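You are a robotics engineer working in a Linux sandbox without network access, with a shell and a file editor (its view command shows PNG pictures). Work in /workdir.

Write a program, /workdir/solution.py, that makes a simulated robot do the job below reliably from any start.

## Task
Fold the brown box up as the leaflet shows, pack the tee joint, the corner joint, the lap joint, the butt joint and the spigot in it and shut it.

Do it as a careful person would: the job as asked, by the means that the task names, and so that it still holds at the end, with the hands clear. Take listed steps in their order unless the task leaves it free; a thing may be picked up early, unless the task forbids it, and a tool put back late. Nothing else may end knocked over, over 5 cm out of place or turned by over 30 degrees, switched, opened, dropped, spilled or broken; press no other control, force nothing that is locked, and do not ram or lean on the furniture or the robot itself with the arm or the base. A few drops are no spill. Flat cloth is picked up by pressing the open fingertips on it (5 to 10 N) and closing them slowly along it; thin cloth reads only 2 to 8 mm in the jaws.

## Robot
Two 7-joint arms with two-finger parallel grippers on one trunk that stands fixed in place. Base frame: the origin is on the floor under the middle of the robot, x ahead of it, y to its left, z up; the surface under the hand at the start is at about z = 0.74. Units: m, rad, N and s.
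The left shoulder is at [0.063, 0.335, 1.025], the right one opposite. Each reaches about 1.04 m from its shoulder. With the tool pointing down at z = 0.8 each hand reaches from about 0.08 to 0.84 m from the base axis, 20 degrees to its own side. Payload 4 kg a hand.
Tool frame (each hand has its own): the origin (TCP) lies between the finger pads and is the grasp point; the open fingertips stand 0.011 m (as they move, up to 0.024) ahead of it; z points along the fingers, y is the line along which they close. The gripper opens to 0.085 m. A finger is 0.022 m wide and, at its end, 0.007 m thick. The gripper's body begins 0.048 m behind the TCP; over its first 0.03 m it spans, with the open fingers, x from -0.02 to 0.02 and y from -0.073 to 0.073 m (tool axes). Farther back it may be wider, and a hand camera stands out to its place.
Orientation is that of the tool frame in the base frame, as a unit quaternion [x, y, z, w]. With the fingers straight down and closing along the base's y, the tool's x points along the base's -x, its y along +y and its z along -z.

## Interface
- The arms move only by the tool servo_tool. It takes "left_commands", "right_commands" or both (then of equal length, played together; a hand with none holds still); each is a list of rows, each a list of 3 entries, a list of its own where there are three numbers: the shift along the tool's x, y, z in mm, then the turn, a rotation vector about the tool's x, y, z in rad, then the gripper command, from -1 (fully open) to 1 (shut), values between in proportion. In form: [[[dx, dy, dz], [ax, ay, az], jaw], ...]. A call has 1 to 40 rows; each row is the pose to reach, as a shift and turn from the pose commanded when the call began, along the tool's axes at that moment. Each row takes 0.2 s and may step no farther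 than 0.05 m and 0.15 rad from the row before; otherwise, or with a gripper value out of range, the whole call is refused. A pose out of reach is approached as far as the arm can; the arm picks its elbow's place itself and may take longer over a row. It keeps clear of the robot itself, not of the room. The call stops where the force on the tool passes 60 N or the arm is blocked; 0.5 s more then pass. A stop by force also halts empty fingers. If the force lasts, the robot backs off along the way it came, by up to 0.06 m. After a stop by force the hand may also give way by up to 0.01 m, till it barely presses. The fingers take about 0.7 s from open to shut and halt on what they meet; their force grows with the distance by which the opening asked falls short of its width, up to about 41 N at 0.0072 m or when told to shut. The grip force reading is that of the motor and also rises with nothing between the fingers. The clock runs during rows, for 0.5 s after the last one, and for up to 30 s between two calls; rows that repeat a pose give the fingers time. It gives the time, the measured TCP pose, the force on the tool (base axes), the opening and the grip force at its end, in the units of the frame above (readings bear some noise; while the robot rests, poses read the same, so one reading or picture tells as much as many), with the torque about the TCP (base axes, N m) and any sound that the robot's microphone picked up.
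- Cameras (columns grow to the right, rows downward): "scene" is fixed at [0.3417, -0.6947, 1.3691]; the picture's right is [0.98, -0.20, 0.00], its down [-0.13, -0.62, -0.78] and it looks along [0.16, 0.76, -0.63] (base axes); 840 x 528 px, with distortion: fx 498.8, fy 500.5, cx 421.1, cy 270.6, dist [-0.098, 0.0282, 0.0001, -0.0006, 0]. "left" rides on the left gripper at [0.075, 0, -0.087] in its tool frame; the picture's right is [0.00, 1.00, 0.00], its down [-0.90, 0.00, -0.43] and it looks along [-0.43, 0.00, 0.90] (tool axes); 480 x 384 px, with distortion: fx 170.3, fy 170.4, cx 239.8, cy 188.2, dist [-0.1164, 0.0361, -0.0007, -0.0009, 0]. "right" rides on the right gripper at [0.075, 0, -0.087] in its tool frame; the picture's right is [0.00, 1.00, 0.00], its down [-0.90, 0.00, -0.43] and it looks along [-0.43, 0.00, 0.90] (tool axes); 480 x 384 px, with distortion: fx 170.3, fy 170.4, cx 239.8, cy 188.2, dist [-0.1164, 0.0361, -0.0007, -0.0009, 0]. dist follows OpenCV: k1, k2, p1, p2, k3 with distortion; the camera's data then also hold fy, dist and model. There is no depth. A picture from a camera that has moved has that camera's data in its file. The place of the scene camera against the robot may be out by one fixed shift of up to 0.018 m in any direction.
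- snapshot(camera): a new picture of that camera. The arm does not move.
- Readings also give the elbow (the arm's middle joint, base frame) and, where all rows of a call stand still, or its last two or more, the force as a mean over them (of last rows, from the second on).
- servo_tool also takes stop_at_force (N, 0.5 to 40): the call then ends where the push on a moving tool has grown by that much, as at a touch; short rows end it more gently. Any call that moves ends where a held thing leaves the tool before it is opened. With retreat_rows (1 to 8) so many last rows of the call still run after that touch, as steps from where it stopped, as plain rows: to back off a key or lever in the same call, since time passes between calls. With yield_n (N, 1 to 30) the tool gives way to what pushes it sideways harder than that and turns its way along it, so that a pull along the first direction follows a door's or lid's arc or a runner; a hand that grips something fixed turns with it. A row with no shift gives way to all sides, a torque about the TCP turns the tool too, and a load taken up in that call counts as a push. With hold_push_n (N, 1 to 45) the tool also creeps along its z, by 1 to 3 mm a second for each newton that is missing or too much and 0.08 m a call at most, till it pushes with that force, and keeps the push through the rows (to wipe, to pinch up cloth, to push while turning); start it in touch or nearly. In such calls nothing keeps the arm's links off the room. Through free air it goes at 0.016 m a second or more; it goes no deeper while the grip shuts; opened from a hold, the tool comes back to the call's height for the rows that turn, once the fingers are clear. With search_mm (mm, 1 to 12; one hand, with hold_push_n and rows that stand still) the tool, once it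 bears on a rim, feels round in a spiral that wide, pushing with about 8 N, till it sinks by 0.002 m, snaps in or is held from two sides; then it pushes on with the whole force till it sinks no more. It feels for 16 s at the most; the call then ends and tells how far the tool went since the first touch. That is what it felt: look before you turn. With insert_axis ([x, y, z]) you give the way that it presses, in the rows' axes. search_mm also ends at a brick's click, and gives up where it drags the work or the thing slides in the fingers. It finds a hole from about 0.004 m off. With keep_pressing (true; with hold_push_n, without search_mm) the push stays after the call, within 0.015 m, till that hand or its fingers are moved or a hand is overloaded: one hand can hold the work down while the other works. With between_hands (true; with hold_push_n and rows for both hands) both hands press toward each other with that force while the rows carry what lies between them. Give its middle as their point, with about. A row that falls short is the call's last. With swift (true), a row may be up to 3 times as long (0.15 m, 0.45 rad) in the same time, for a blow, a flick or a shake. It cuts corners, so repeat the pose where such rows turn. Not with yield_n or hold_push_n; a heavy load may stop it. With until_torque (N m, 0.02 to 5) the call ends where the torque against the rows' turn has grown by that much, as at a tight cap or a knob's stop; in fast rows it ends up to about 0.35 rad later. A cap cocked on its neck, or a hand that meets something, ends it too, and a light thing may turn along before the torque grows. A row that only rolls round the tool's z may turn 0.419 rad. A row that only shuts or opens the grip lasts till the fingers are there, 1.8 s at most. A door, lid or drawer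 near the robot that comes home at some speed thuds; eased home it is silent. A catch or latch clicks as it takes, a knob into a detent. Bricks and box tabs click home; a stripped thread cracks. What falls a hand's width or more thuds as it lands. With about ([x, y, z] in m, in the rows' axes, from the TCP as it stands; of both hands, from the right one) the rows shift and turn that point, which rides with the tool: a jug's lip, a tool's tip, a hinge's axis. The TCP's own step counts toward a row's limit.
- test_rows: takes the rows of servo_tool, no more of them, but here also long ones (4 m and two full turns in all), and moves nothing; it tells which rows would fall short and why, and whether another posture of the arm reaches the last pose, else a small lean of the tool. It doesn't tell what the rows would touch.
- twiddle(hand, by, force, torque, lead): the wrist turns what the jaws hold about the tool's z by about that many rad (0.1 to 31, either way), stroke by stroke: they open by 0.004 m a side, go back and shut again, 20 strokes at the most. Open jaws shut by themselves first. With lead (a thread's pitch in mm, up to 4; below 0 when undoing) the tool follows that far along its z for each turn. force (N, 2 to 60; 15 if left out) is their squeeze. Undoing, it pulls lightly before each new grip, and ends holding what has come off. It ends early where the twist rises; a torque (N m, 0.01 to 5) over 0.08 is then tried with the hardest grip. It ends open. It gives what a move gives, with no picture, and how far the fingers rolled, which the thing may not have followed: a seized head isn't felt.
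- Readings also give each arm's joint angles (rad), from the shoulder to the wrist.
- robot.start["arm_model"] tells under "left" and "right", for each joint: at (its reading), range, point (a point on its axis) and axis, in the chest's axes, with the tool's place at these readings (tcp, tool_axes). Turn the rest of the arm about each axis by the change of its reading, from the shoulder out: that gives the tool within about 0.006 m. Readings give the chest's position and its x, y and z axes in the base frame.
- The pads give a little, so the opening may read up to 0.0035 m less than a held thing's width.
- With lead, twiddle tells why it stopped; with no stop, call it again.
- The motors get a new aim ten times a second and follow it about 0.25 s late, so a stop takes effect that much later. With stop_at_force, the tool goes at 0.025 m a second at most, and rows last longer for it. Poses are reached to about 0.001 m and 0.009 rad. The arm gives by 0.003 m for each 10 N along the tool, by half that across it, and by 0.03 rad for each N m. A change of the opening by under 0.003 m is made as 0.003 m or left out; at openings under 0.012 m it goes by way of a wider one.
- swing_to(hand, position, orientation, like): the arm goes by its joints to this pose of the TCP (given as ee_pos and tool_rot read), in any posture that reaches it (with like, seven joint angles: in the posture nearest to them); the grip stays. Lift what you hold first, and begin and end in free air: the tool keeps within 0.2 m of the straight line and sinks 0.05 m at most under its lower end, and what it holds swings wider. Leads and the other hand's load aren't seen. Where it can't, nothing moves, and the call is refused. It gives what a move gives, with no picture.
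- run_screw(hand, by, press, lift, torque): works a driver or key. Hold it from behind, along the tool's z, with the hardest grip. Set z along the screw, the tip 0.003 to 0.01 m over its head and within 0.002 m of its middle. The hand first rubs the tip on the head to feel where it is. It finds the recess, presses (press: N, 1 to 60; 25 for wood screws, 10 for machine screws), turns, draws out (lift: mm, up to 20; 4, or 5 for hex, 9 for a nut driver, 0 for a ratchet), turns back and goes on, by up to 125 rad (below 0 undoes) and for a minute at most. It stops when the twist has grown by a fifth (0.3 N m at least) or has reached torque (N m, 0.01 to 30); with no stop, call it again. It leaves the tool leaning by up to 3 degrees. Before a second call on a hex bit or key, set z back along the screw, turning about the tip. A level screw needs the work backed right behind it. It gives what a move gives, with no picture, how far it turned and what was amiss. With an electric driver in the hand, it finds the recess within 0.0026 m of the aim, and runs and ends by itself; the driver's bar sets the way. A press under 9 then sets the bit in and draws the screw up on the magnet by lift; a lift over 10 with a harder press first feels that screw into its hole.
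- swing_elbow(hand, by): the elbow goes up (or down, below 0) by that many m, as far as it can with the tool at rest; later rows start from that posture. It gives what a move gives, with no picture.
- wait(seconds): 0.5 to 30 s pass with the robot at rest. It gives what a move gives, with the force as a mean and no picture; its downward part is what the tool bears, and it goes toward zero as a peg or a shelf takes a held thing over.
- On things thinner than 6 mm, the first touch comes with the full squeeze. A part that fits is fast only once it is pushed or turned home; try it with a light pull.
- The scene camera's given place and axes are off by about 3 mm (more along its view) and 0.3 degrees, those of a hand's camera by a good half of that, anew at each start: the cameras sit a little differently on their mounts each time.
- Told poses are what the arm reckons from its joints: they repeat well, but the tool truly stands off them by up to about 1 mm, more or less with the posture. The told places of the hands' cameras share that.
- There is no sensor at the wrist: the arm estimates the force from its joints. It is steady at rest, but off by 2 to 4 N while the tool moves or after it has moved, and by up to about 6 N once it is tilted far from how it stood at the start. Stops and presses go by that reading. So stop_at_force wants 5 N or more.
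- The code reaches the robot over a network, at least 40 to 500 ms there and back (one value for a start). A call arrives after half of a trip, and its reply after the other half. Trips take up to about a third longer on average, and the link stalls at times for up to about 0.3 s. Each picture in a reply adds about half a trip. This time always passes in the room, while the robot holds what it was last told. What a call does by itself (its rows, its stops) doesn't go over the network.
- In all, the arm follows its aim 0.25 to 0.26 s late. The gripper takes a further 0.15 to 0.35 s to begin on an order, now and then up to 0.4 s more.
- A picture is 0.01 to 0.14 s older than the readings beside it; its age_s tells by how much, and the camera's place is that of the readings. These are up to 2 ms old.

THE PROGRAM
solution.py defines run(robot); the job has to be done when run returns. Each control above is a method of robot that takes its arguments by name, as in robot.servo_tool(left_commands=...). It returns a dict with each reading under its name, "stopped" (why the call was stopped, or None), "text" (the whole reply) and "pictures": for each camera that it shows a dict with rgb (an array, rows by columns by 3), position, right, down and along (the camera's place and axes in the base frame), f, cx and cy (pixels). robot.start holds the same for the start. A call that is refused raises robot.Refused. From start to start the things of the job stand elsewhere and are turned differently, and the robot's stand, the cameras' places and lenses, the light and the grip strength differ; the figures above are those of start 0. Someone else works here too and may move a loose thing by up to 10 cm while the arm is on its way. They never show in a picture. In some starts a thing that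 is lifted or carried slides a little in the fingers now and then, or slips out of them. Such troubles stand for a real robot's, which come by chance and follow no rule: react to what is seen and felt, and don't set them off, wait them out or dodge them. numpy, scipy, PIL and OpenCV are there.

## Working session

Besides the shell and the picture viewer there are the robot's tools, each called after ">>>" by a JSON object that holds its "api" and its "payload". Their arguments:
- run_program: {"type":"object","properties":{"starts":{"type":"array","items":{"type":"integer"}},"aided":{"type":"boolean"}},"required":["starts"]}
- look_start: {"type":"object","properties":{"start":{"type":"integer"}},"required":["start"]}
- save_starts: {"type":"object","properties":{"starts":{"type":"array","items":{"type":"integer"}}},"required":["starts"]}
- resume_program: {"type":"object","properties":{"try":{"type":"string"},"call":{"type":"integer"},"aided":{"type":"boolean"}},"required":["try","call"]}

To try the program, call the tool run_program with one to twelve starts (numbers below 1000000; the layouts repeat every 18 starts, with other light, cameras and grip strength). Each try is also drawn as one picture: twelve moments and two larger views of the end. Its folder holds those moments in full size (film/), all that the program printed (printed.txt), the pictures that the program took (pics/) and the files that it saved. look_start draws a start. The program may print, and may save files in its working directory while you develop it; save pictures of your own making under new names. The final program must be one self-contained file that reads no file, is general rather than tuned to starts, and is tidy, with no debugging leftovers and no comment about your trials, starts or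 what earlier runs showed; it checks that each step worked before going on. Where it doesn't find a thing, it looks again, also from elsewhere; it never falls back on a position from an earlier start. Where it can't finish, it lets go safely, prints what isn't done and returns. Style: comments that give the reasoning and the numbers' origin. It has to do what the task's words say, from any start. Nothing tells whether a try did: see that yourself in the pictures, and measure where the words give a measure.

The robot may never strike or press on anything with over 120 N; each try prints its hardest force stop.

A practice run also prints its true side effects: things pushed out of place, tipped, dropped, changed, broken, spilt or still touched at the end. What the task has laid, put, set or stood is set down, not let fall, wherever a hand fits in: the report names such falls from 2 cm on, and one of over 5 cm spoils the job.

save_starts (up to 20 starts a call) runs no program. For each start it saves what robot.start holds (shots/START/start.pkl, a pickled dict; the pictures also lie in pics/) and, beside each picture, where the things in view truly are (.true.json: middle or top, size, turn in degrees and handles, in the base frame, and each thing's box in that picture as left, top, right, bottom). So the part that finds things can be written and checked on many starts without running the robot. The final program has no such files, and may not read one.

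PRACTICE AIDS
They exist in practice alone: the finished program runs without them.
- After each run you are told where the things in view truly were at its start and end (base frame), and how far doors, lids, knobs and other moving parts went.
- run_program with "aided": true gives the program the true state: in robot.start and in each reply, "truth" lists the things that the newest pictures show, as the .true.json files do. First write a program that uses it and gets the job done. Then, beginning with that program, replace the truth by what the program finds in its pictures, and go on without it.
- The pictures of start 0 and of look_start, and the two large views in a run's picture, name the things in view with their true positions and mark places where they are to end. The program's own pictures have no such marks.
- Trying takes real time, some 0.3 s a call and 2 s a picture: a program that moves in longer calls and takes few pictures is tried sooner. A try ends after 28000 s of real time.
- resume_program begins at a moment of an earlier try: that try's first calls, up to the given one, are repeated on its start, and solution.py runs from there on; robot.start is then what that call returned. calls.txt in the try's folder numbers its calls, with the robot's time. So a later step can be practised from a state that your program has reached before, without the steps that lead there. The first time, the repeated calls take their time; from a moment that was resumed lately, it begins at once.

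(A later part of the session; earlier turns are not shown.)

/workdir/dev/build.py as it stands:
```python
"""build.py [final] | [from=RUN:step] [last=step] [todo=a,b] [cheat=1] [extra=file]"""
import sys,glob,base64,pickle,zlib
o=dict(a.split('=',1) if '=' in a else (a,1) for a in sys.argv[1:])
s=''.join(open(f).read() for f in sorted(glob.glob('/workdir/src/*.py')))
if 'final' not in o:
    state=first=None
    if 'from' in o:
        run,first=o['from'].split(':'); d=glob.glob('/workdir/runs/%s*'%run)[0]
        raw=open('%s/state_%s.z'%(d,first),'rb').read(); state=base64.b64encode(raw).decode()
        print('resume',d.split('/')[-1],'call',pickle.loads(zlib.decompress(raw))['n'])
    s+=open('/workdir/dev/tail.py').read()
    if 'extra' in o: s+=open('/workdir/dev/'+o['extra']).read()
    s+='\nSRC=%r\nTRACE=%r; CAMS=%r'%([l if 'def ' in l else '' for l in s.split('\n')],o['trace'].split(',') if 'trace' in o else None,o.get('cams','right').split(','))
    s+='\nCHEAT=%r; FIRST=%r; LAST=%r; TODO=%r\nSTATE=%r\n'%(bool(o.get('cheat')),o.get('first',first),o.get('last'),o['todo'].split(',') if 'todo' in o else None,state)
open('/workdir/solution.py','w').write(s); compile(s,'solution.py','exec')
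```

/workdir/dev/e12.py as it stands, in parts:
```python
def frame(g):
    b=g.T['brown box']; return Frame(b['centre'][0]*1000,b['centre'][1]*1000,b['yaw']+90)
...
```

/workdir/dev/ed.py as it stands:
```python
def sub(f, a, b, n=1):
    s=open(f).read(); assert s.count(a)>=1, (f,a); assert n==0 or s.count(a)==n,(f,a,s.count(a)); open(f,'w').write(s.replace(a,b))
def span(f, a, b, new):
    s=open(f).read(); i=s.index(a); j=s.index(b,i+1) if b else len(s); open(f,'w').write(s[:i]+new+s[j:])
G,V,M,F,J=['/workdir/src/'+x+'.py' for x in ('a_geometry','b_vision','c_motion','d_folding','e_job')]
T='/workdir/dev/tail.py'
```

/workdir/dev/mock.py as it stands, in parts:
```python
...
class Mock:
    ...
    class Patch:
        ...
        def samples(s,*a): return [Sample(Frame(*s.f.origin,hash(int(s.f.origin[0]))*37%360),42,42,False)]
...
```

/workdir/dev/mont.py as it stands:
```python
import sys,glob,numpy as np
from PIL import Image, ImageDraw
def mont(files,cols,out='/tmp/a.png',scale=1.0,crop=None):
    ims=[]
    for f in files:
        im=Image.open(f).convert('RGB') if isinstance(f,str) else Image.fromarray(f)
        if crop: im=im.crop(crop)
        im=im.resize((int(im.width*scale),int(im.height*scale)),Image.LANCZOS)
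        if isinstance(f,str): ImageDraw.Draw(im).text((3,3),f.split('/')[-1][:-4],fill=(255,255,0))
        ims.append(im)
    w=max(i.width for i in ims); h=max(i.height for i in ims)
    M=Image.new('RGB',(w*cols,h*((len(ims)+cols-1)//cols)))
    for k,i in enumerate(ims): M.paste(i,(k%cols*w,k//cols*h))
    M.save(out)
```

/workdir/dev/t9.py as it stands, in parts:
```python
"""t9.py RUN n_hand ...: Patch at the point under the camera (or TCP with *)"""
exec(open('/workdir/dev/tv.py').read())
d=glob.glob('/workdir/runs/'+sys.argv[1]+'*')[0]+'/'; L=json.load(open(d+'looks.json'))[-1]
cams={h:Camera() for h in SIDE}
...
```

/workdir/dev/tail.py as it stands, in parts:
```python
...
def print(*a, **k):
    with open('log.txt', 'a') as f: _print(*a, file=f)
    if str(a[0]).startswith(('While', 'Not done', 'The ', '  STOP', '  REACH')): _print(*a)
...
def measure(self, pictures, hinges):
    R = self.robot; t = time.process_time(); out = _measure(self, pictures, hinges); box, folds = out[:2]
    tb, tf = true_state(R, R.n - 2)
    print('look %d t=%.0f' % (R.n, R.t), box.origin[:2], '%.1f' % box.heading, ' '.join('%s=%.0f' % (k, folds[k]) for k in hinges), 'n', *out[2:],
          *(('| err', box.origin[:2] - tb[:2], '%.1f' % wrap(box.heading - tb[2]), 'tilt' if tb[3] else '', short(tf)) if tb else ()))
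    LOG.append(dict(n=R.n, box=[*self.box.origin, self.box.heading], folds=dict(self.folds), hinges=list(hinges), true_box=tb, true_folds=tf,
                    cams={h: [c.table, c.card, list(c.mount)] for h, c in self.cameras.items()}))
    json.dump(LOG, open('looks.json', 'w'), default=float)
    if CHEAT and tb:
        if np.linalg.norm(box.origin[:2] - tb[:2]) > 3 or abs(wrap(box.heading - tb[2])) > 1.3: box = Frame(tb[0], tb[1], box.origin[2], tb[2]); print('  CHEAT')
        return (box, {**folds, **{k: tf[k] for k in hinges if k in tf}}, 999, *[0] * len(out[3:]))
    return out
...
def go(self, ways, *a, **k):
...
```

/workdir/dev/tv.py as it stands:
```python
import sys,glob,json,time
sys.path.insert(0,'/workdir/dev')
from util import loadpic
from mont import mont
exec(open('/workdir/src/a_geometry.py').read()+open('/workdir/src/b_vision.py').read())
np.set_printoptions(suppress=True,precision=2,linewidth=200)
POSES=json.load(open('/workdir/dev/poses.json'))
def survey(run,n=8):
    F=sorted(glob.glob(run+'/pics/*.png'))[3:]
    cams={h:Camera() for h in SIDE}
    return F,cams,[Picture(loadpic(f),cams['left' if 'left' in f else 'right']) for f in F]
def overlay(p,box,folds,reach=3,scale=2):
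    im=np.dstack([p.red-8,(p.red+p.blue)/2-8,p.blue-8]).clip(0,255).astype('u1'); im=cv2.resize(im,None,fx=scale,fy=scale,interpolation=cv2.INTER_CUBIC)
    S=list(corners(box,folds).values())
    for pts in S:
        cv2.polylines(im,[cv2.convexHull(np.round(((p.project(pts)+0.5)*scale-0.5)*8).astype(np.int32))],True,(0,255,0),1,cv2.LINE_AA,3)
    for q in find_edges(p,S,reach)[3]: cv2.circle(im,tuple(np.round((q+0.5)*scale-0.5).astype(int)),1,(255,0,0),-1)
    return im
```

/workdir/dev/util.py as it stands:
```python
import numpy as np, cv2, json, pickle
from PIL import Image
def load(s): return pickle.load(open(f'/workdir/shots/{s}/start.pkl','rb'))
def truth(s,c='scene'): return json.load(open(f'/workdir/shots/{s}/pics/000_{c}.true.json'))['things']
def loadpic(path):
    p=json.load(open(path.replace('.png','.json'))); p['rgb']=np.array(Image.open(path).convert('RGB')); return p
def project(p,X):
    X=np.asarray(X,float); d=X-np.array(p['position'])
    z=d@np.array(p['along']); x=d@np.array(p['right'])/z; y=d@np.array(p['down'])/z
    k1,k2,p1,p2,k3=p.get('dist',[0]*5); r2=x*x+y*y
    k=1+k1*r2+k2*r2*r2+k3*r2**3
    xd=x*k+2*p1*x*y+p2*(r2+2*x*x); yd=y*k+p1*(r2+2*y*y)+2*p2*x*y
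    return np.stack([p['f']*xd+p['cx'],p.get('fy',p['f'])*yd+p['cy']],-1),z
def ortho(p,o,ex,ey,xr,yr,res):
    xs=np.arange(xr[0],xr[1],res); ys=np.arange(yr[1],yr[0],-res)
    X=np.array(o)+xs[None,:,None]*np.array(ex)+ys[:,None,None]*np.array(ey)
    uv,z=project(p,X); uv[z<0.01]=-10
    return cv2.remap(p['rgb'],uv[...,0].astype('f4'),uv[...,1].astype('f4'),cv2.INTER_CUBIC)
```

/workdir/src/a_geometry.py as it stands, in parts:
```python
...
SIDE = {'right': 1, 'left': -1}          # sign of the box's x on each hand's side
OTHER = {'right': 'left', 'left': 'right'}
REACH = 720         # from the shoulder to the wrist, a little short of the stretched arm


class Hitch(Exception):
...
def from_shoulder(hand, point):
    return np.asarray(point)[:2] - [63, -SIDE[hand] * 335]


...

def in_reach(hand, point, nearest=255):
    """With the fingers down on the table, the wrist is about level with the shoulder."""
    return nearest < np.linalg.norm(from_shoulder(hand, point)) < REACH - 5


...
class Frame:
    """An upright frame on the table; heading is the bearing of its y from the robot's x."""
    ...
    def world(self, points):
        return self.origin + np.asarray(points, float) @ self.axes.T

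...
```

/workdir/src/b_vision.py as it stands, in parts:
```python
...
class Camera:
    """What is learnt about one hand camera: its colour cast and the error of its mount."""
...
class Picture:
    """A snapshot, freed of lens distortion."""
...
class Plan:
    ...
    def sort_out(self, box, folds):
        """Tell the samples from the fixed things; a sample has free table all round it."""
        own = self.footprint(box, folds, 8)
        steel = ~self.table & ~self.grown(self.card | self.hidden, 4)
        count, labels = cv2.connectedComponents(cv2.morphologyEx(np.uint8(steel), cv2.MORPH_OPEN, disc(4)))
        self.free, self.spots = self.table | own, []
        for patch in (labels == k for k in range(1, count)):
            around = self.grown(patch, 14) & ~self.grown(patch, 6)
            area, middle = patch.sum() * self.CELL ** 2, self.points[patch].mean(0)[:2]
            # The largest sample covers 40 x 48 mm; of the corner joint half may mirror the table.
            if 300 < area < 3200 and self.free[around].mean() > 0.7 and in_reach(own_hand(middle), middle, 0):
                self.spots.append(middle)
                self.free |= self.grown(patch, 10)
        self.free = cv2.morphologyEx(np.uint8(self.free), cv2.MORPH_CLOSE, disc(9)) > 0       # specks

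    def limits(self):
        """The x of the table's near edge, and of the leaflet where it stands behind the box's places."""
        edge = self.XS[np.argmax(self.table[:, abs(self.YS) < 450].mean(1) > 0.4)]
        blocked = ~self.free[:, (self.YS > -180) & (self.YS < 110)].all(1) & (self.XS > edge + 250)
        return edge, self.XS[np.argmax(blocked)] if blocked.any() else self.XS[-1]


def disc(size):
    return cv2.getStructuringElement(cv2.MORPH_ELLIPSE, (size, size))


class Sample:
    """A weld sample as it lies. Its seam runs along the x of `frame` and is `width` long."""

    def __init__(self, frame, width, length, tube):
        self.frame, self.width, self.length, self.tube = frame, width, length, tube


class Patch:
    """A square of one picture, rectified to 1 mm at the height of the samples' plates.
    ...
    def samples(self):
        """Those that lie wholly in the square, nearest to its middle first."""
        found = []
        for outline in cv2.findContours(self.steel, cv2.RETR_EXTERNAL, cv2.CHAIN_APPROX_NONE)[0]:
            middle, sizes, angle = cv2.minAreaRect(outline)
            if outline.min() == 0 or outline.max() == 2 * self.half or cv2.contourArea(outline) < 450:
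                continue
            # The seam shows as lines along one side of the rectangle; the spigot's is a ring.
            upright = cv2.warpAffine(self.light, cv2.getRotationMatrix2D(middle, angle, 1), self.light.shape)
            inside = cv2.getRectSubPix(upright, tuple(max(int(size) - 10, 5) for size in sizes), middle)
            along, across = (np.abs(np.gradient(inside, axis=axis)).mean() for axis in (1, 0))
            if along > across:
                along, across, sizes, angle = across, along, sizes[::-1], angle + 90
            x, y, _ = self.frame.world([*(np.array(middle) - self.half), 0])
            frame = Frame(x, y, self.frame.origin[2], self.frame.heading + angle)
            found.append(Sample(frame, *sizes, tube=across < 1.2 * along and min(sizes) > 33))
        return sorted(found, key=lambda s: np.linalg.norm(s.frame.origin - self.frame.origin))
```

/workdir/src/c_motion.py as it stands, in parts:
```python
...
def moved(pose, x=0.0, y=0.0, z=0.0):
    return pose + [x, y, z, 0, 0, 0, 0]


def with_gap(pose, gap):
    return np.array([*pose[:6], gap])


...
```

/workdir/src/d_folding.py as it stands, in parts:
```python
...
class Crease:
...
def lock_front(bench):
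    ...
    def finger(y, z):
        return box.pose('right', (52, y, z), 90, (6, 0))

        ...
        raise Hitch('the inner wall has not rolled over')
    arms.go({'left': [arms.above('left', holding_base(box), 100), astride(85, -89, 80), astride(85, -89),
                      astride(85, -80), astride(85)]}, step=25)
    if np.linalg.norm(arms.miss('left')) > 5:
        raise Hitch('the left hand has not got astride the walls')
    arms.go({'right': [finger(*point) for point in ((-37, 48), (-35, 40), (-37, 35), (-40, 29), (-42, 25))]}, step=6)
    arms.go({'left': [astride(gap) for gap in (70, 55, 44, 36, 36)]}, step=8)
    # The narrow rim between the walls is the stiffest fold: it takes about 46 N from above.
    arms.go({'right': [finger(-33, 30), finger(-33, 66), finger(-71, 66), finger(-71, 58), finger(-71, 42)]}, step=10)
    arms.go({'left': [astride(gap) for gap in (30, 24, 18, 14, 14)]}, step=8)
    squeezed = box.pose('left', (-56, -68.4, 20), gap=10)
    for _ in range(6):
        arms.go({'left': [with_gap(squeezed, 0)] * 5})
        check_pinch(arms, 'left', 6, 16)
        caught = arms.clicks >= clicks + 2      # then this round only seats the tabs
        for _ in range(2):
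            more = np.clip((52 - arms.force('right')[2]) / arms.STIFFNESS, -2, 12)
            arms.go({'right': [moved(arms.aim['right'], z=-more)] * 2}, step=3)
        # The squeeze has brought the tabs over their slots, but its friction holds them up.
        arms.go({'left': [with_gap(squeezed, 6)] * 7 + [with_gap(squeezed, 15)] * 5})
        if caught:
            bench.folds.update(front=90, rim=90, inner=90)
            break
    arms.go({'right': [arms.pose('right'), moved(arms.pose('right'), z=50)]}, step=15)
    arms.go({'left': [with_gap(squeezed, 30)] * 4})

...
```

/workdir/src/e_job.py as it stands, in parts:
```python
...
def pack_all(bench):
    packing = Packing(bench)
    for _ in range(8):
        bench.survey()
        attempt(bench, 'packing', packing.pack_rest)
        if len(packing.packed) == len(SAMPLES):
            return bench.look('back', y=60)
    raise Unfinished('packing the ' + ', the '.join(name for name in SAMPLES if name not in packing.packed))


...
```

```bash
cd /workdir; cat > dev/t10.py <<'E'
"""t10.py RUNGLOB: all inspect patches, rectified upright, with the seam's measures"""
exec(open('/workdir/dev/tv.py').read())
from util import project
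out=[]
for d in sorted(sum((glob.glob('/workdir/runs/'+a+'*') for a in sys.argv[1:]),[])):
    d+='/'
    try: L=json.load(open(d+'looks.json'))[-1]
    except Exception: continue
    cams={h:Camera() for h in SIDE}
    for h,(t,c,m) in L['cams'].items(): cams[h].table,cams[h].card,cams[h].mount=t,c,np.array(m)
    for f in sorted(glob.glob(d+'pics/*.png')):
        j=json.load(open(f[:-4]+'.json')) if glob.glob(f[:-4]+'.json') else {}
        if not('position' in j and 0.893<j['position'][2]<0.901): continue
        raw=loadpic(f); p=Picture(raw,cams['left' if 'left' in f else 'right'])
        pa=Patch(p,Frame(*p.position[:2],739.8,0),60); S=pa.samples()
        if not S: print(f,'none'); continue
        s=S[0]
        x,y=np.meshgrid(*[np.arange(-32,32.,0.5)]*2)
        uv,_=project(raw,s.frame.world(np.stack([x,y,x*0+8],-1))/1000); rgb=cv2.remap(raw['rgb'],uv[...,0].astype('f4'),uv[...,1].astype('f4'),cv2.INTER_LINEAR).copy()
        cv2.putText(rgb,'%.0fx%.0f%s'%(s.width,s.length,'T'*int(s.tube)),(2,10),0,0.38,(255,255,0))
        if hasattr(s,'seam'): cv2.line(rgb,(0,int(64+2*s.seam)),(12,int(64+2*s.seam)),(255,0,0),2)
        out.append((s.tube,round(s.length/4),rgb))
out.sort(key=lambda o:o[:2]); mont([o[2] for o in out],11,scale=0.95)
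E
python3 dev/t10.py 063
```

```text
/workdir/runs/063_start139/pics/260_right.png none
```

View /tmp/a.png

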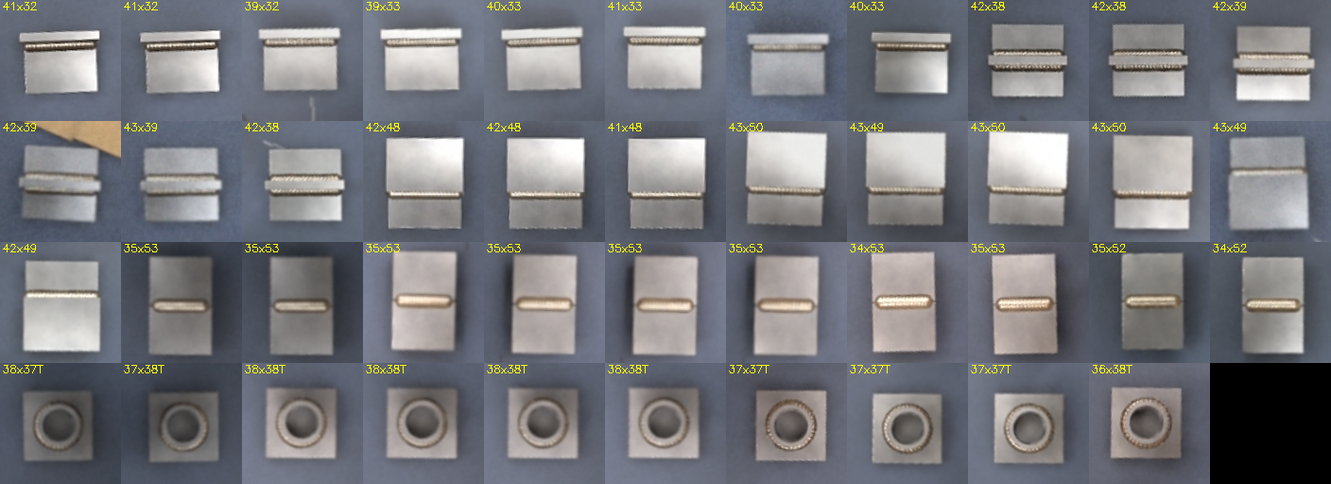

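```bash
cd /workdir; ls runs/063_start129/pics | grep png | tr '\n' ' ' | cut -c700-1400; echo; grep -n "survey\|moved\|While" runs/063_start139/log.txt runs/063_start135/log.txt | cut -c1-200
```

```text
g 269_left.png 271_right.png 272_left.png 276_right.png 279_left.png 282_right.png 285_left.png 289_left.png 291_left.png 300_left.png 303_left.png 305_left.png 307_left.png 311_right.png 312_left.png 314_right.png 315_left.png 318_right.png 319_left.png 321_right.png 322_left.png 325_right.png 328_right.png 331_left.png 334_left.png 337_left.png 346_left.png 348_left.png 358_left.png 360_right.png 369_right.png 372_right.png 381_right.png 384_right.png 385_left.png 404_right.png 405_left.png 

runs/063_start139/log.txt:2:survey 17 [368.4  40.  739.7] 9.1 edge 182.5 leaflet 712.5 [ 224. -174.] [327. 291.] [370. 399.] [ 408. -240.] [484. 284.]
runs/063_start139/log.txt:3:  moved 22-31 butt j [ 228. -176.] [581. 281. 747.] 
runs/063_start139/log.txt:4:  moved 33-42 spigot [ 407. -243.] [ 407. -282.  750.] 
runs/063_start139/log.txt:27:survey 211 [377.5 -59.1 739.7] -0.8 edge 182.5 leaflet 712.5 [327. 291.] [370. 400.] [ 407. -279.] [484. 285.] [584. 285.]
runs/063_start139/log.txt:28:  moved 217-220 spigot [ 407. -282.] [ 345. -316.  750.] 
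runs/063_start139/log.txt:29:  moved 228-237 tee jo [368. 400.] [352. -13. 753.] 
runs/063_start139/log.txt:30:  moved 243-252 corner [481. 282.] [ 352. -104.  753.] 
runs/063_start139/log.txt:31:  moved 254-263 lap jo [326. 286.] [407. -13. 751.] 
runs/063_start139/log.txt:32:  moved 265-274 butt j [581. 281.] [ 405. -105.  750.] 
runs/063_start139/log.txt:33:survey 286 [377.6 -59.2 739.7] -0.8 edge 182.5 leaflet 712.5 [ 345. -312.]
runs/063_start139/log.txt:34:  moved 291-300 spigot [ 345. -316.] [382. -61. 753.] 
runs/063_start139/log.txt:38:  moved 304-322 tee jo [352. -13.] [348. -13. 753.] 
runs/063_start135/log.txt:2:survey 17 [380.1  56.4 739.9] 8.8 edge 240.0 leaflet 757.5 [ 278. -176.] [349. 325.] [382. 437.] [426. 240.] [ 541. -199.]
runs/063_start135/log.txt:3:  moved 22-31 butt j [ 280. -177.] [ 360. -283.  747.] 
runs/063_start135/log.txt:4:  moved 33-42 tee jo [424. 241.] [438. 287. 750.] 
runs/063_start135/log.txt:5:  moved 44-53 spigot [ 539. -200.] [ 540. -263.  750.] 
runs/063_start135/log.txt:28:survey 222 [389.4 -58.6 739.9] -0.4 edge 240.0 leaflet 757.5 [349. 325.] [ 359. -286.] [382. 437.] [440. 286.] [ 543. -261.]
runs/063_start135/log.txt:29:  moved 239-248 tee jo [438. 287.] [366. -12. 753.] 
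runs/063_start135/log.txt:30:  moved 250-259 corner [381. 438.] [ 365. -104.  753.] 
runs/063_start135/log.txt:31:  moved 261-270 lap jo [348. 322.] [419. -12. 751.] 
runs/063_start135/log.txt:32:  moved 272-281 butt j [ 360. -283.] [ 419. -105.  750.] 
runs/063_start135/log.txt:33:  moved 283-292 spigot [ 540. -263.] [394. -58. 753.] 
runs/063_start135/log.txt:37:  moved 296-314 tee jo [366. -12.] [362. -12. 753.] 
runs/063_start135/log.txt:38:  moved 296-314 butt j [ 420. -105.] [ 416. -105.  750.] 
runs/063_start135/log.txt:39:  moved 296-314 spigot [394. -58.] [390. -58. 753.] 
```

```bash
cd /workdir; python3 dev/t9.py 063_start129 285 303t 305t 307t 331 348t
```

```text
right -0.27134495973587036 0.49248450994491577
left -0.21904857456684113 0.5131469368934631
285 [(array([561., 364.]), 41, 32, 90, np.False_)]
303t [(array([562., 365.]), 25, 40, 177, False)]
305t [(array([564., 363.]), 40, 31, 87, np.False_)]
307t [(array([562., 365.]), 39, 25, 88, False)]
331 [(array([561., 364.]), 41, 32, 90, np.False_)]
348t [(array([677., 215.]), 41, 45, 166, np.False_)]
```

View /tmp/a.png

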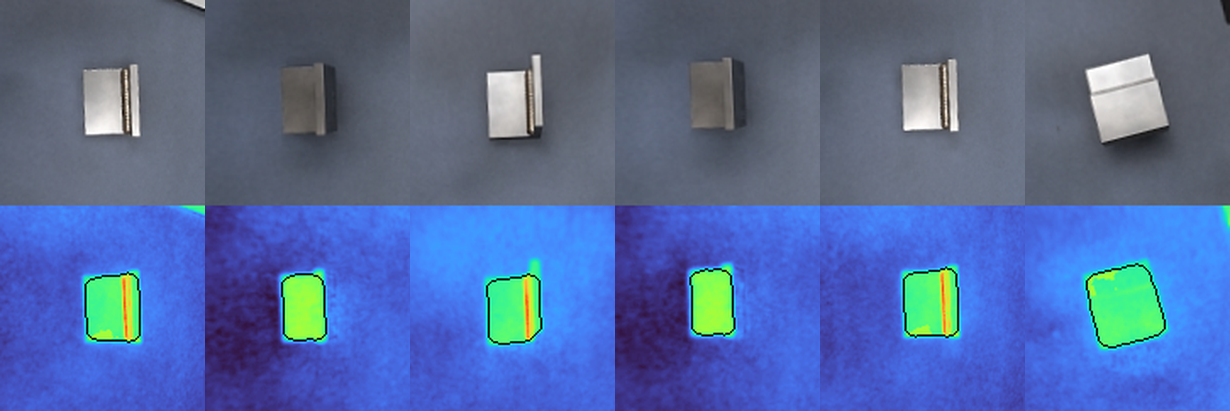

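```bash
cd /workdir; python3 - <<'E'
import json,glob,numpy as np
for s in range(18):
    T={}
    for f in glob.glob('/workdir/shots/%d/pics/*.true.json'%s):
        for t in json.load(open(f))['things']: T[t['name']]=t
    o=[]
    for n in ('tee joint','corner joint','lap joint','butt joint','spigot'):
        if n not in T: continue
        x,y=np.array(T[n]['centre'][:2])*1000; sy=335*np.sign(y)
        d,e=np.hypot(x-63,y-sy),np.hypot(x-63,y+sy)
        o.append('%d,%d:%d%s'%(x,y,d,'/%d'%e if d<340 else ''))
    print(s,*o,[ (n,t['centre'][:2]) for n,t in T.items() if not n.startswith('brown') and 'joint' not in n and n!='spigot'])
E
```

```text
0 466,426:413 557,215:508 472,324:409 445,-354:382 453,-209:409 []
1 508,435:456 698,216:646 495,316:432 415,-203:375 483,-177:448 []
2 656,288:594 447,286:387 371,241:322/653 419,-331:356 338,-240:290/637 []
3 514,184:475 562,364:499 640,183:596 491,-397:432 460,-313:397 []
4 463,261:406 411,389:352 398,186:366 609,-284:548 396,-297:335/714 []
5 483,125:469 379,106:390 580,348:517 395,-307:333/722 644,-400:584 []
6 351,233:305/636 262,182:251/553 478,251:423 336,-331:273/719 455,-247:401 []
7 687,142:653 577,230:524 727,284:665 575,-298:513 704,-315:641 []
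8 478,214:432 376,202:340 500,308:437 553,-269:494 436,-293:375 []
9 424,241:373 381,438:334/835 348,322:285/716 280,-177:268/556 539,-200:494 []
10 404,77:427 583,153:550 400,221:355 316,-410:263/786 398,-387:339/795 []
11 552,148:523 422,145:406 499,223:450 389,-312:326/724 545,-395:485 []
12 428,50:463 327,104:350 510,180:473 402,-387:342 577,-384:516 []
13 369,400:312/796 481,282:421 326,286:267/674 228,-176:229/536 407,-243:356 []
14 452,393:393 422,314:359 671,330:608 648,-369:585 438,-251:384 []
15 337,212:300/611 569,167:533 445,245:392 414,-319:351 334,-228:291/624 []
16 548,304:485 282,68:345 403,178:374 583,-380:521 346,-392:288/780 [('leaflet', [0.829, -0.206])]
17 481,307:418 400,209:359 677,231:622 483,-320:420 672,-237:616 []
```

```bash
cd /workdir; cp -r src /tmp/src_063; python3 - <<'E'
import json,glob
for f in glob.glob('/workdir/shots/0/pics/*.true.json')[:1]:
    for t in json.load(open(f))['things']:
        if 'side' in t['name'] or 'ear' in t['name']: print(t)
E
sed -n 40,75p dev/mock.py; python3 dev/build.py from=063_start133:latch last=latch trace=lock_front cams=right
```

```text
{'name': 'brown box inside', 'top': [0.468, 0.001, 0.743], 'size': [0.176, 0.106], 'yaw': -76.0}
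{'name': 'brown box right side', 'centre': [0.497, -0.121, 0.741], 'moves': 'turns', 'axis': [-0.97, -0.25, 0.0], 'pivot': [0.491, -0.098, 0.741], 'now': 0.0, 'shut_open': [90.0, 0.0], 'box': [397, 315, 479, 358]}
{'name': 'brown box right back ear', 'centre': [0.589, -0.097, 0.741], 'handles': [[0.608, -0.088, 0.741]], 'moves': 'turns', 'axis': [0.25, -0.97, 0.0], 'pivot': [0.563, -0.105, 0.741], 'now': 0.0, 'shut_open': [90.0, 0.0], 'box': [467, 306, 501, 332]}
{'name': 'brown box right front ear', 'centre': [0.402, -0.145, 0.741], 'handles': [[0.379, -0.146, 0.741]], 'moves': 'turns', 'axis': [-0.25, 0.97, 0.0], 'pivot': [0.431, -0.138, 0.741], 'now': -0.0, 'shut_open': [90.0, 0.0], 'box': [366, 340, 408, 366]}
    T={}
    for c in ('scene','left','right'):
        for t in truth(n,c): T[t['name']]=t
    b=T['brown box']; box=Frame(b['centre'][0]*1000,b['centre'][1]*1000,740,wrap(b['yaw']+90))
    edge=min(p[:,0].min() for p in corners(box,{}).values())+5; far=max(p[:,0].max() for p in corners(box,{}).values())+35
    edge={3:385,14:332,16:335}.get(n,edge)
    if 'leaflet' in T: far=max(far,T['leaflet']['centre'][0]*1000-110)
    M=Mock(); bench=Bench(M); cur={k:np.array(T[k]['centre'][:2])*1000 for k in SAMPLES}
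    def survey(self,**k):
        if self.box is None:
            self.box=box; p=self.plan=Plan.__new__(Plan); p.z=740; p.points=np.stack([*np.meshgrid(p.XS,p.YS,indexing='ij'),np.full((len(p.XS),len(p.YS)),746)],-1)
            x,y=p.points[...,0],p.points[...,1]; p.table=p.free=(x>edge)&(abs(y)<550)&((x<far)|(abs(y)>260)); self.edge,self.leaflet=edge,far; p.spots=list(cur.values())
        self.look_round(0)
    Bench.survey=survey; Bench.picture=lambda s,h:None
    Bench.measure=lambda s,p,h:(s.box,{**s.folds,**{k:{'back':44,'flap':53,'front':37}.get(k,92) for k in h}},999,0)
    class Patch:
        def __init__(s,p,frame,half,known=None): s.f=frame; s.steel=0
        def samples(s,*a): return [Sample(Frame(*s.f.origin,hash(int(s.f.origin[0]))*37%360),42,42,False)]
    try:
        for step in STEPS: step(bench)
    except Exception as e: traceback.print_exc(limit=-2)
    print(n,'edge %.0f far %.0f'%(edge,far),'moves',len([]),'parked',sum(any(a!=b) for a,b in zip(cur.values(),bench.plan.spots)),'t %.0f'%(M.rows/5),M.calls,M.bad)
resume 063_start133 call 146
```

>>> {"api": "resume_program", "payload": {"try": "063_start133", "call": 146, "aided": true}}

```text
start 133: the program ran to its end; ended at 394 s after 50 calls; force stops 0; side effects: none; picture: runs/064_start133/film.png
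truly, at the start (base frame, m): brown box middle [0.562, -0.051, 0.741], turned 76.0 degrees; tee joint middle [0.687, 0.141, 0.75], turned 90.0 degrees; brown box inside top [0.56, -0.051, 0.743], turned 76.0 degrees; corner joint middle [0.577, 0.23, 0.75], turned -91.0 degrees; lap joint middle [0.727, 0.284, 0.748], turned -115.0 degrees; butt joint middle [0.575, -0.299, 0.747], turned 91.0 degrees; spigot middle [0.704, -0.315, 0.75], turned -10.0 degrees; brown box left side middle [0.532, -0.173, 0.741], turned to 0.0 degrees (shut 90.0, open 0.0); brown box left back ear middle [0.439, -0.15, 0.741], turned to 0.0 degrees (shut 90.0, open 0.0); brown box left front ear middle [0.626, -0.197, 0.741], turned to -0.0 degrees (shut 90.0, open 0.0); brown box left lid wing middle [0.351, -0.117, 0.741], turned to 0.0 degrees (shut 90.0, open 0.0); brown box right back ear middle [0.5, 0.093, 0.741], turned to 0.0 degrees (shut 90.0, open 0.0); brown box right lid wing middle [0.406, 0.106, 0.741], turned to 0.0 degrees (shut 90.0, open 0.0); brown box back wall middle [0.469, -0.028, 0.741], turned to -0.0 degrees (shut 90.0, open 0.0); brown box front wall middle [0.655, -0.074, 0.741], turned to -0.0 degrees (shut 90.0, open 0.0); brown box right side middle [0.592, 0.071, 0.741], turned to -0.0 degrees (shut 90.0, open 0.0)
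truly, at the end (base frame, m): brown box middle [0.506, -0.001, 0.742], turned -93.0 degrees; tee joint middle [0.839, 0.074, 0.75], turned 148.0 degrees; brown box inside top [0.507, -0.001, 0.743], turned -93.0 degrees; corner joint middle [0.599, 0.313, 0.75], turned -91.0 degrees; lap joint middle [0.727, 0.284, 0.748], turned -115.0 degrees; butt joint middle [0.575, -0.299, 0.747], turned 91.0 degrees; spigot middle [0.704, -0.315, 0.75], turned -10.0 degrees; brown box left side middle [0.511, 0.1, 0.766], turned to 91.5 degrees (shut 90.0, open 0.0); brown box right side middle [0.501, -0.101, 0.766], turned to 91.5 degrees (shut 90.0, open 0.0); brown box right back ear middle [0.571, -0.078, 0.765], turned to 87.5 degrees (shut 90.0, open 0.0); brown box left back ear middle [0.578, 0.07, 0.765], turned to 88.9 degrees (shut 90.0, open 0.0); brown box wall top middle [0.437, 0.003, 0.789], turned to 93.5 degrees (shut 90.0, open 0.0); brown box inner wall middle [0.441, 0.003, 0.766], turned to 85.6 degrees (shut 90.0, open 0.0); brown box front wall middle [0.434, 0.003, 0.766], turned to 89.4 degrees (shut 90.0, open 0.0); brown box back wall middle [0.601, -0.005, 0.742], turned to -0.3 degrees (shut 90.0, open 0.0); brown box right lid wing middle [0.689, -0.125, 0.742], turned to 0.0 degrees (shut 90.0, open 0.0)
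truly, parts that move: brown box left side turns from 90 (shut) to 0 (open) degrees: 0 at the start, -0.1 to 155.5 on the way, 91.5 at the end; brown box left back ear turns from 90 (shut) to 0 (open) degrees: 0 at the start, -61.5 to 172 on the way, 88.9 at the end; brown box left front ear turns from 90 (shut) to 0 (open) degrees: -0 at the start, -61.5 to 172 on the way, 89.6 at the end; brown box left lid wing turns from 90 (shut) to 0 (open) degrees: 0 at the start, 0 to 0.1 on the way, 0.1 at the end; brown box right back ear turns from 90 (shut) to 0 (open) degrees: 0 at the start, -65.5 to 170.8 on the way, 87.5 at the end; brown box right lid wing turns from 90 (shut) to 0 (open) degrees: 0 at the start, 0 to 0 on the way, 0 at the end; brown box back wall turns from 90 (shut) to 0 (open) degrees: -0 at the start, -0.3 to 0.3 on the way, -0.3 at the end; brown box front wall turns from 90 (shut) to 0 (open) degrees: -0 at the start, -0.3 to 90.7 on the way, 89.4 at the end
```

```bash
cd /workdir; cat runs/064_start133/log.txt | cut -c1-190
```

```text
== latch 146 real 0
 150 lock_front:12 r m[-1 -3  0] F[ 2 -6 -3] w0.0 l m[ 3  4 15] F[ 0  1 27] w0.0 [516   3   1]  front=90 rim=2 inner=57
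 153 lock_front:16 r m[-1  1  2] F[ 1 -1  2] w0.0 l m[ 3  5 15] F[ 0  1 27] w0.0 [516   2   1]  front=90 rim=7 inner=88
 155 lock_front:19 r m[-1  0  1] F[2 0 1] w0.0 l m[-1 -1  0] F[ 0 -1  1] w85.1 [517   2   1]  front=89 rim=7 inner=91
 157 lock_front:23 r m[-1  1  3] F[2 2 4] w0.0 l m[-1 -1  0] F[ 0 -1  1] w85.1 [517   2   0]  front=89 rim=10 inner=131
 159 lock_front:24 r m[-1  1  2] F[1 2 3] w0.0 l m[0 0 0] F[0 0 1] w35.6 [518   1  -1]  front=88 rim=8 inner=133
 161 lock_front:26 r m[-2  5  9] F[ 2  3 15] w0.0 l m[ 0 -1  0] F[ 1 -1  1] w36.4 [517   1  -1] tilt front=88 rim=8 inner=132
 163 lock_front:27 r m[-2  6  9] F[ 1  5 13] w0.0 l m[-1 -2 -1] F[-1 -3  0] w20.0 [513   3   1] tilt front=91 rim=20 inner=137
 165 lock_front:30 r m[-2  7  8] F[ 0  7 11] w0.0 l m[ 0 -2 -1] F[-1 -3  0] w15.1 [513   2   0] tilt front=91 rim=36 inner=131
 167 lock_front:35 r m[-2  9 18] F[ 3  6 29] w0.0 l m[ 0 -4 -1] F[-1 -6  0] w9.2 [513   2   0] tilt front=91 rim=56 inner=123
 169 lock_front:35 r m[-2 10 29] F[ 6  2 47] w0.0 l m[-1 -3 -1] F[-1 -5  0] w9.2 [513   2   0]  front=90 rim=60 inner=120
 171 lock_front:37 r m[-2 10 27] F[ 5  2 46] w0.0 l m[ 0 -3 -1] F[ 0 -1  0] w14.8 [513   2   0] tilt front=90 rim=70 inner=109
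 173 lock_front:30 r m[-2 10 27] F[ 5  2 45] w0.0 l m[ 0 -4 -2] F[ 0 -2  0] w9.2 [513   2   0]  front=90 rim=70 inner=110
 175 lock_front:35 r m[-2 10 30] F[ 7  1 51] w0.0 l m[ 0 -4 -2] F[ 0 -2  0] w9.2 [513   2   0]  front=90 rim=70 inner=110
 177 lock_front:35 r m[-3 10 31] F[ 7  0 53] w0.0 l m[ 0 -4 -2] F[-1 -1  0] w9.2 [513   2   0]  front=90 rim=70 inner=110
  HEARD 179 click, click
 179 lock_front:37 r m[-3 11 28] F[ 6  1 47] w0.0 l m[ 0 -3 -1] F[ 1 -1 -1] w14.8 [513   3   0] tilt front=90 rim=95 inner=86
 181 lock_front:30 r m[-1 12 14] F[-2 16  2] w0.0 l m[-1 -5 -1] F[-1 -5  2] w10.1 [507  -1  -3]  front=90 rim=95 inner=86
 183 lock_front:35 r m[-1  7  9] F[ 3  7 13] w0.0 l m[ 0 -8 -1] F[ 0 -6  2] w10.1 [507  -1  -3]  front=90 rim=95 inner=86
 185 lock_front:35 r m[-1  7 21] F[ 7  2 34] w0.0 l m[ 0 -7 -1] F[-1 -5  2] w10.1 [507  -1  -3]  front=90 rim=95 inner=86
 187 lock_front:37 r m[-1  7 21] F[ 7  1 34] w0.0 l m[ 0 -7 -1] F[0 0 0] w14.8 [507  -1  -3]  front=90 rim=95 inner=86
 189 lock_front:41 r m[-1  0  0] F[ 0  0 -1] w0.0 l m[ 0 -7 -1] F[0 0 0] w14.8 [506  -1  -3]  front=89 rim=94 inner=86
 191 lock_front:42 r m[-1  0  0] F[ 0  0 -1] w0.0 l m[ 0 -7 -1] F[0 0 0] w30.1 [506  -1  -3]  front=89 rim=94 inner=86
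look 196 t=393 [507.1  -0.2] -3.1 front=87 n 405 0 | err [1.1 0.8] -0.1  front=89 rim=94 inner=86 rs=92 rbe=88 rfe=90 ls=92 lbe=89 lfe=90
real 80
```

```bash
cd /workdir; python3 - <<'E'
exec(open('/workdir/dev/ed.py').read())
sub(F,"finger(-71, 66), finger(-71, 58), finger(-71, 42)]","finger(-73, 66), finger(-73, 58), finger(-77, 42)]")
sub(F,"arms.go({'right': [moved(arms.aim['right'], z=-more)] * 2}, step=3)","arms.go({'right': [moved(arms.aim['right'], *box.axes @ [0, -0.2 * more, -more])] * 2}, step=3)")
E
python3 dev/build.py from=063_start133:latch last=latch trace=lock_front cams=right
```

```text
resume 063_start133 call 146
```

>>> {"api": "resume_program", "payload": {"try": "063_start133", "call": 146, "aided": true}}

```text
start 133: the program ran to its end; ended at 392 s after 50 calls; force stops 0; side effects: none; picture: runs/065_start133/film.png
truly, at the start (base frame, m): brown box middle [0.562, -0.051, 0.741], turned 76.0 degrees; tee joint middle [0.687, 0.141, 0.75], turned 90.0 degrees; brown box inside top [0.56, -0.051, 0.743], turned 76.0 degrees; corner joint middle [0.577, 0.23, 0.75], turned -91.0 degrees; lap joint middle [0.727, 0.284, 0.748], turned -115.0 degrees; butt joint middle [0.575, -0.299, 0.747], turned 91.0 degrees; spigot middle [0.704, -0.315, 0.75], turned -10.0 degrees; brown box left side middle [0.532, -0.173, 0.741], turned to 0.0 degrees (shut 90.0, open 0.0); brown box left back ear middle [0.439, -0.15, 0.741], turned to 0.0 degrees (shut 90.0, open 0.0); brown box left front ear middle [0.626, -0.197, 0.741], turned to -0.0 degrees (shut 90.0, open 0.0); brown box left lid wing middle [0.351, -0.117, 0.741], turned to 0.0 degrees (shut 90.0, open 0.0); brown box right back ear middle [0.5, 0.093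, 0.741], turned to 0.0 degrees (shut 90.0, open 0.0); brown box right lid wing middle [0.406, 0.106, 0.741], turned to 0.0 degrees (shut 90.0, open 0.0); brown box back wall middle [0.469, -0.028, 0.741], turned to -0.0 degrees (shut 90.0, open 0.0); brown box front wall middle [0.655, -0.074, 0.741], turned to -0.0 degrees (shut 90.0, open 0.0); brown box right side middle [0.592, 0.071, 0.741], turned to -0.0 degrees (shut 90.0, open 0.0)
truly, at the end (base frame, m): brown box middle [0.509, 0.001, 0.742], turned -93.0 degrees; tee joint middle [0.84, 0.074, 0.75], turned 149.0 degrees; brown box inside top [0.511, 0.001, 0.743], turned -93.0 degrees; corner joint middle [0.599, 0.313, 0.75], turned -91.0 degrees; lap joint middle [0.727, 0.284, 0.748], turned -115.0 degrees; butt joint middle [0.575, -0.299, 0.747], turned 91.0 degrees; spigot middle [0.704, -0.315, 0.75], turned -10.0 degrees; brown box left side middle [0.514, 0.101, 0.766], turned to 91.6 degrees (shut 90.0, open 0.0); brown box right side middle [0.504, -0.1, 0.766], turned to 91.5 degrees (shut 90.0, open 0.0); brown box right back ear middle [0.574, -0.077, 0.765], turned to 87.7 degrees (shut 90.0, open 0.0); brown box left back ear middle [0.581, 0.071, 0.765], turned to 88.9 degrees (shut 90.0, open 0.0); brown box wall top middle [0.441, 0.004, 0.789], turned to 93.2 degrees (shut 90.0, open 0.0); brown box inner wall middle [0.444, 0.004, 0.766], turned to 85.9 degrees (shut 90.0, open 0.0); brown box front wall middle [0.437, 0.004, 0.766], turned to 89.4 degrees (shut 90.0, open 0.0); brown box back wall middle [0.605, -0.004, 0.742], turned to -0.4 degrees (shut 90.0, open 0.0); brown box right lid wing middle [0.692, -0.124, 0.742], turned to 0.0 degrees (shut 90.0, open 0.0)
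truly, parts that move: brown box left side turns from 90 (shut) to 0 (open) degrees: 0 at the start, 0 to 92 on the way, 91.6 at the end; brown box left back ear turns from 90 (shut) to 0 (open) degrees: 0 at the start, 0 to 89 on the way, 88.9 at the end; brown box left front ear turns from 90 (shut) to 0 (open) degrees: -0 at the start, -0 to 90.2 on the way, 89.6 at the end; brown box left lid wing turns from 90 (shut) to 0 (open) degrees: 0 at the start, 0 to 0 on the way, 0 at the end; brown box right back ear turns from 90 (shut) to 0 (open) degrees: 0 at the start, 0 to 87.8 on the way, 87.7 at the end; brown box right lid wing turns from 90 (shut) to 0 (open) degrees: 0 at the start, 0 to 0 on the way, 0 at the end; brown box back wall turns from 90 (shut) to 0 (open) degrees: -0 at the start, -1.2 to 0.1 on the way, -0.4 at the end; brown box front wall turns from 90 (shut) to 0 (open) degrees: -0 at the start, -0 to 90.7 on the way, 89.4 at the end
```

```bash
cd /workdir; cat runs/065_start133/log.txt | cut -c1-190 | tail -n +6
```

```text
 159 lock_front:24 r m[-1  0  2] F[1 1 2] w0.0 l m[ 0 -1 -1] F[-1  1  1] w36.0 [516   1  -1]  front=88 rim=8 inner=132
 161 lock_front:26 r m[-1  4 15] F[ 5  2 26] w0.0 l m[ 0 -1 -1] F[0 1 1] w37.3 [516   1  -1]  front=88 rim=8 inner=132
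 163 lock_front:27 r m[-1  6 13] F[ 4  4 21] w0.0 l m[-1 -2 -3] F[-2 -1 -4] w18.7 [513   3   0] tilt front=91 rim=28 inner=134
 165 lock_front:30 r m[-1  8 12] F[ 4  8 16] w0.0 l m[ 0 -3 -2] F[-1 -3 -3] w11.2 [514   2   0] tilt front=91 rim=50 inner=125
 167 lock_front:35 r m[-2 14 19] F[ 4 10 28] w0.0 l m[-1 -4 -4] F[-2 -4 -4] w9.2 [514   2   0] tilt front=91 rim=58 inner=121
 169 lock_front:35 r m[-2 17 31] F[ 7  8 46] w0.0 l m[-1 -4 -4] F[-3 -4 -4] w9.2 [513   2  -1] tilt front=90 rim=59 inner=120
 171 lock_front:37 r m[-3 12 30] F[ 7  6 48] w0.0 l m[ 0 -5 -3] F[-2 -2  0] w15.1 [513   2  -1] tilt front=90 rim=70 inner=109
 173 lock_front:30 r m[-3 15 29] F[ 6 10 46] w0.0 l m[ 0 -4 -2] F[-2 -3  2] w9.5 [513   2  -1] tilt front=90 rim=70 inner=110
 175 lock_front:35 r m[-3 16 32] F[ 6  8 52] w0.0 l m[ 0 -4 -2] F[-2 -2  1] w9.5 [513   2  -1] tilt front=90 rim=70 inner=110
 177 lock_front:35 r m[-3 16 32] F[ 6  8 52] w0.0 l m[ 0 -4 -2] F[-3 -3  2] w9.5 [512   2  -1] tilt front=90 rim=71 inner=109
 179 lock_front:37 r m[-4 12 32] F[ 5  5 54] w0.0 l m[-1 -4 -3] F[ 1 -1  2] w15.1 [512   2  -1] tilt front=90 rim=73 inner=106
  HEARD 181 click, click
 181 lock_front:30 r m[-3 16 30] F[ 4 10 48] w0.0 l m[-1 -5 -3] F[ 0 -3  2] w9.5 [512   2  -1] tilt front=90 rim=95 inner=86
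 183 lock_front:35 r m[-3 16 32] F[ 4 10 51] w0.0 l m[-1 -5 -3] F[ 0 -2  0] w9.5 [512   2  -1] tilt front=90 rim=95 inner=86
 185 lock_front:35 r m[-3 16 32] F[ 5  9 53] w0.0 l m[-1 -5 -3] F[-1 -3  0] w9.5 [512   2  -1] tilt front=90 rim=95 inner=86
 187 lock_front:37 r m[-4 13 32] F[ 5  6 54] w0.0 l m[-1 -5 -4] F[-1 -3  2] w15.1 [511   2  -2] tilt front=89 rim=95 inner=85
 189 lock_front:41 r m[ 0 -1  1] F[ 0  0 -1] w0.0 l m[-1 -4 -4] F[ 0 -1  1] w14.8 [509   1  -3]  front=89 rim=93 inner=86
 191 lock_front:42 r m[0 0 0] F[ 0  0 -1] w0.0 l m[-1 -4 -4] F[ 0 -1  1] w30.1 [509   1  -3]  front=89 rim=93 inner=86
look 196 t=392 [510.6   1. ] -3.1 front=87 n 400 0 | err [ 1.6 -0. ] -0.1  front=89 rim=93 inner=86 rs=92 rbe=88 rfe=90 ls=92 lbe=89 lfe=90
real 102
```

```bash
cd /workdir; python3 - <<'E'
exec(open('/workdir/dev/ed.py').read())
sub(F,"""    for _ in range(6):
        arms.go({'left': [with_gap(squeezed, 0)] * 5})""","""    for _ in range(8):
        arms.go({'left': [with_gap(squeezed, 0)] * 5})""")
sub(F,"""            arms.go({'right': [moved(arms.aim['right'], *box.axes @ [0, -0.2 * more, -more])] * 2}, step=3)
""","""            push = box.axes @ [0, -0.2 * more, -more]       # the loaded arm gives outward, off the rim
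            arms.go({'right': [moved(arms.aim['right'], *push)] * 2}, step=3)
""")
span(G,"def in_reach(","# -----","""def in_reach(hand, point):
    \"\"\"With the fingers down on the table, the wrist is about level with the shoulder.\"\"\"
    return NEAREST < np.linalg.norm(from_shoulder(hand, point)) < REACH - 5


def own_hand(point):
    return 'left' if point[1] > 0 else 'right'


def hand_for(point):
    own = own_hand(point)
    return OTHER[own] if in_reach(OTHER[own], point) and not in_reach(own, point) else own


""")
sub(G,"REACH = 720         # from the shoulder to the wrist, a little short of the stretched arm\n","""REACH = 720         # from the shoulder to the wrist, a little short of the stretched arm
NEAREST = 255       # the same, with the elbow bent nearly to its stop
""")
sub(V,"""            if 300 < area < 3200 and self.free[around].mean() > 0.7 and in_reach(own_hand(middle), middle, 0):
""","""            near = np.linalg.norm(from_shoulder(own_hand(middle), middle)) < REACH + 110    # for a leaning hand
            if 300 < area < 3200 and self.free[around].mean() > 0.7 and near:
""")
sub(V,"""def disc(size):""","""    def corner(self, start, goal, toll):
        \"\"\"Where the way of two straight legs turns that costs least, by a map of tolls per mm.\"\"\"
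        points, costs = self.points[::6, ::6, :2].reshape(-1, 2), 0
        for end in (start[:2], goal[:2]):
            cells = self.cells(points + np.linspace(0, 1, 40)[:, None, None] * (end - points))
            costs += toll[cells[..., 1], cells[..., 0]].mean(0) * np.linalg.norm(end - points, axis=1)
        return points[costs.argmin()]

    def distance(self, point):
        return np.linalg.norm(self.points[..., :2] - point[:2], axis=-1)


def disc(size):""")
sub(V,"""else self.XS[-1]


    def corner""","""else self.XS[-1]

    def corner""")
span(V,"class Sample:","class Patch:","""class Sample:
    \"\"\"A weld sample as it lies. Its seam is `width` long and runs along the x of `frame`, at y = `seam`.\"\"\"

    def __init__(self, frame, width, length, seam, tube):
        self.frame, self.width, self.length, self.seam, self.tube = frame, width, length, seam, tube


""")
span(V,"            # The seam shows as lines","        return sorted(found","""            # The seam shows as lines along one side of the rectangle; the spigot's is a ring.
            upright = cv2.warpAffine(self.light, cv2.getRotationMatrix2D(middle, angle, 1), self.light.shape)
            inside = cv2.getRectSubPix(upright, tuple(max(int(size) - 8, 5) for size in sizes), middle)
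            along, across = (np.abs(np.gradient(inside, axis=axis)).mean(1 - axis) for axis in (1, 0))
            if along.mean() > across.mean():
                along, across, sizes, angle = across, along[::-1], sizes[::-1], angle + 90
            tube = across.mean() < 1.2 * along.mean() and min(sizes) > 33
            seam = np.average(np.arange(len(across)) - (len(across) - 1) / 2, weights=across ** 2)
            x, y, _ = self.frame.world([*(np.array(middle) - self.half), 0])
            frame = Frame(x, y, self.frame.origin[2], self.frame.heading + angle)
            found.append(Sample(frame, *sizes, 0 if tube else seam, tube))
""")
E
python3 dev/t10.py 063 055 056 052 053 054
```

```text
/workdir/runs/054_start19/pics/194_right.png none
/workdir/runs/054_start19/pics/218_right.png none
/workdir/runs/055_start18/pics/151_right.png none
/workdir/runs/055_start18/pics/153_right.png none
/workdir/runs/055_start18/pics/155_right.png none
/workdir/runs/055_start18/pics/262_right.png none
/workdir/runs/055_start18/pics/266_right.png none
/workdir/runs/055_start18/pics/307_right.png none
/workdir/runs/055_start18/pics/310_right.png none
/workdir/runs/063_start139/pics/260_right.png none
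```

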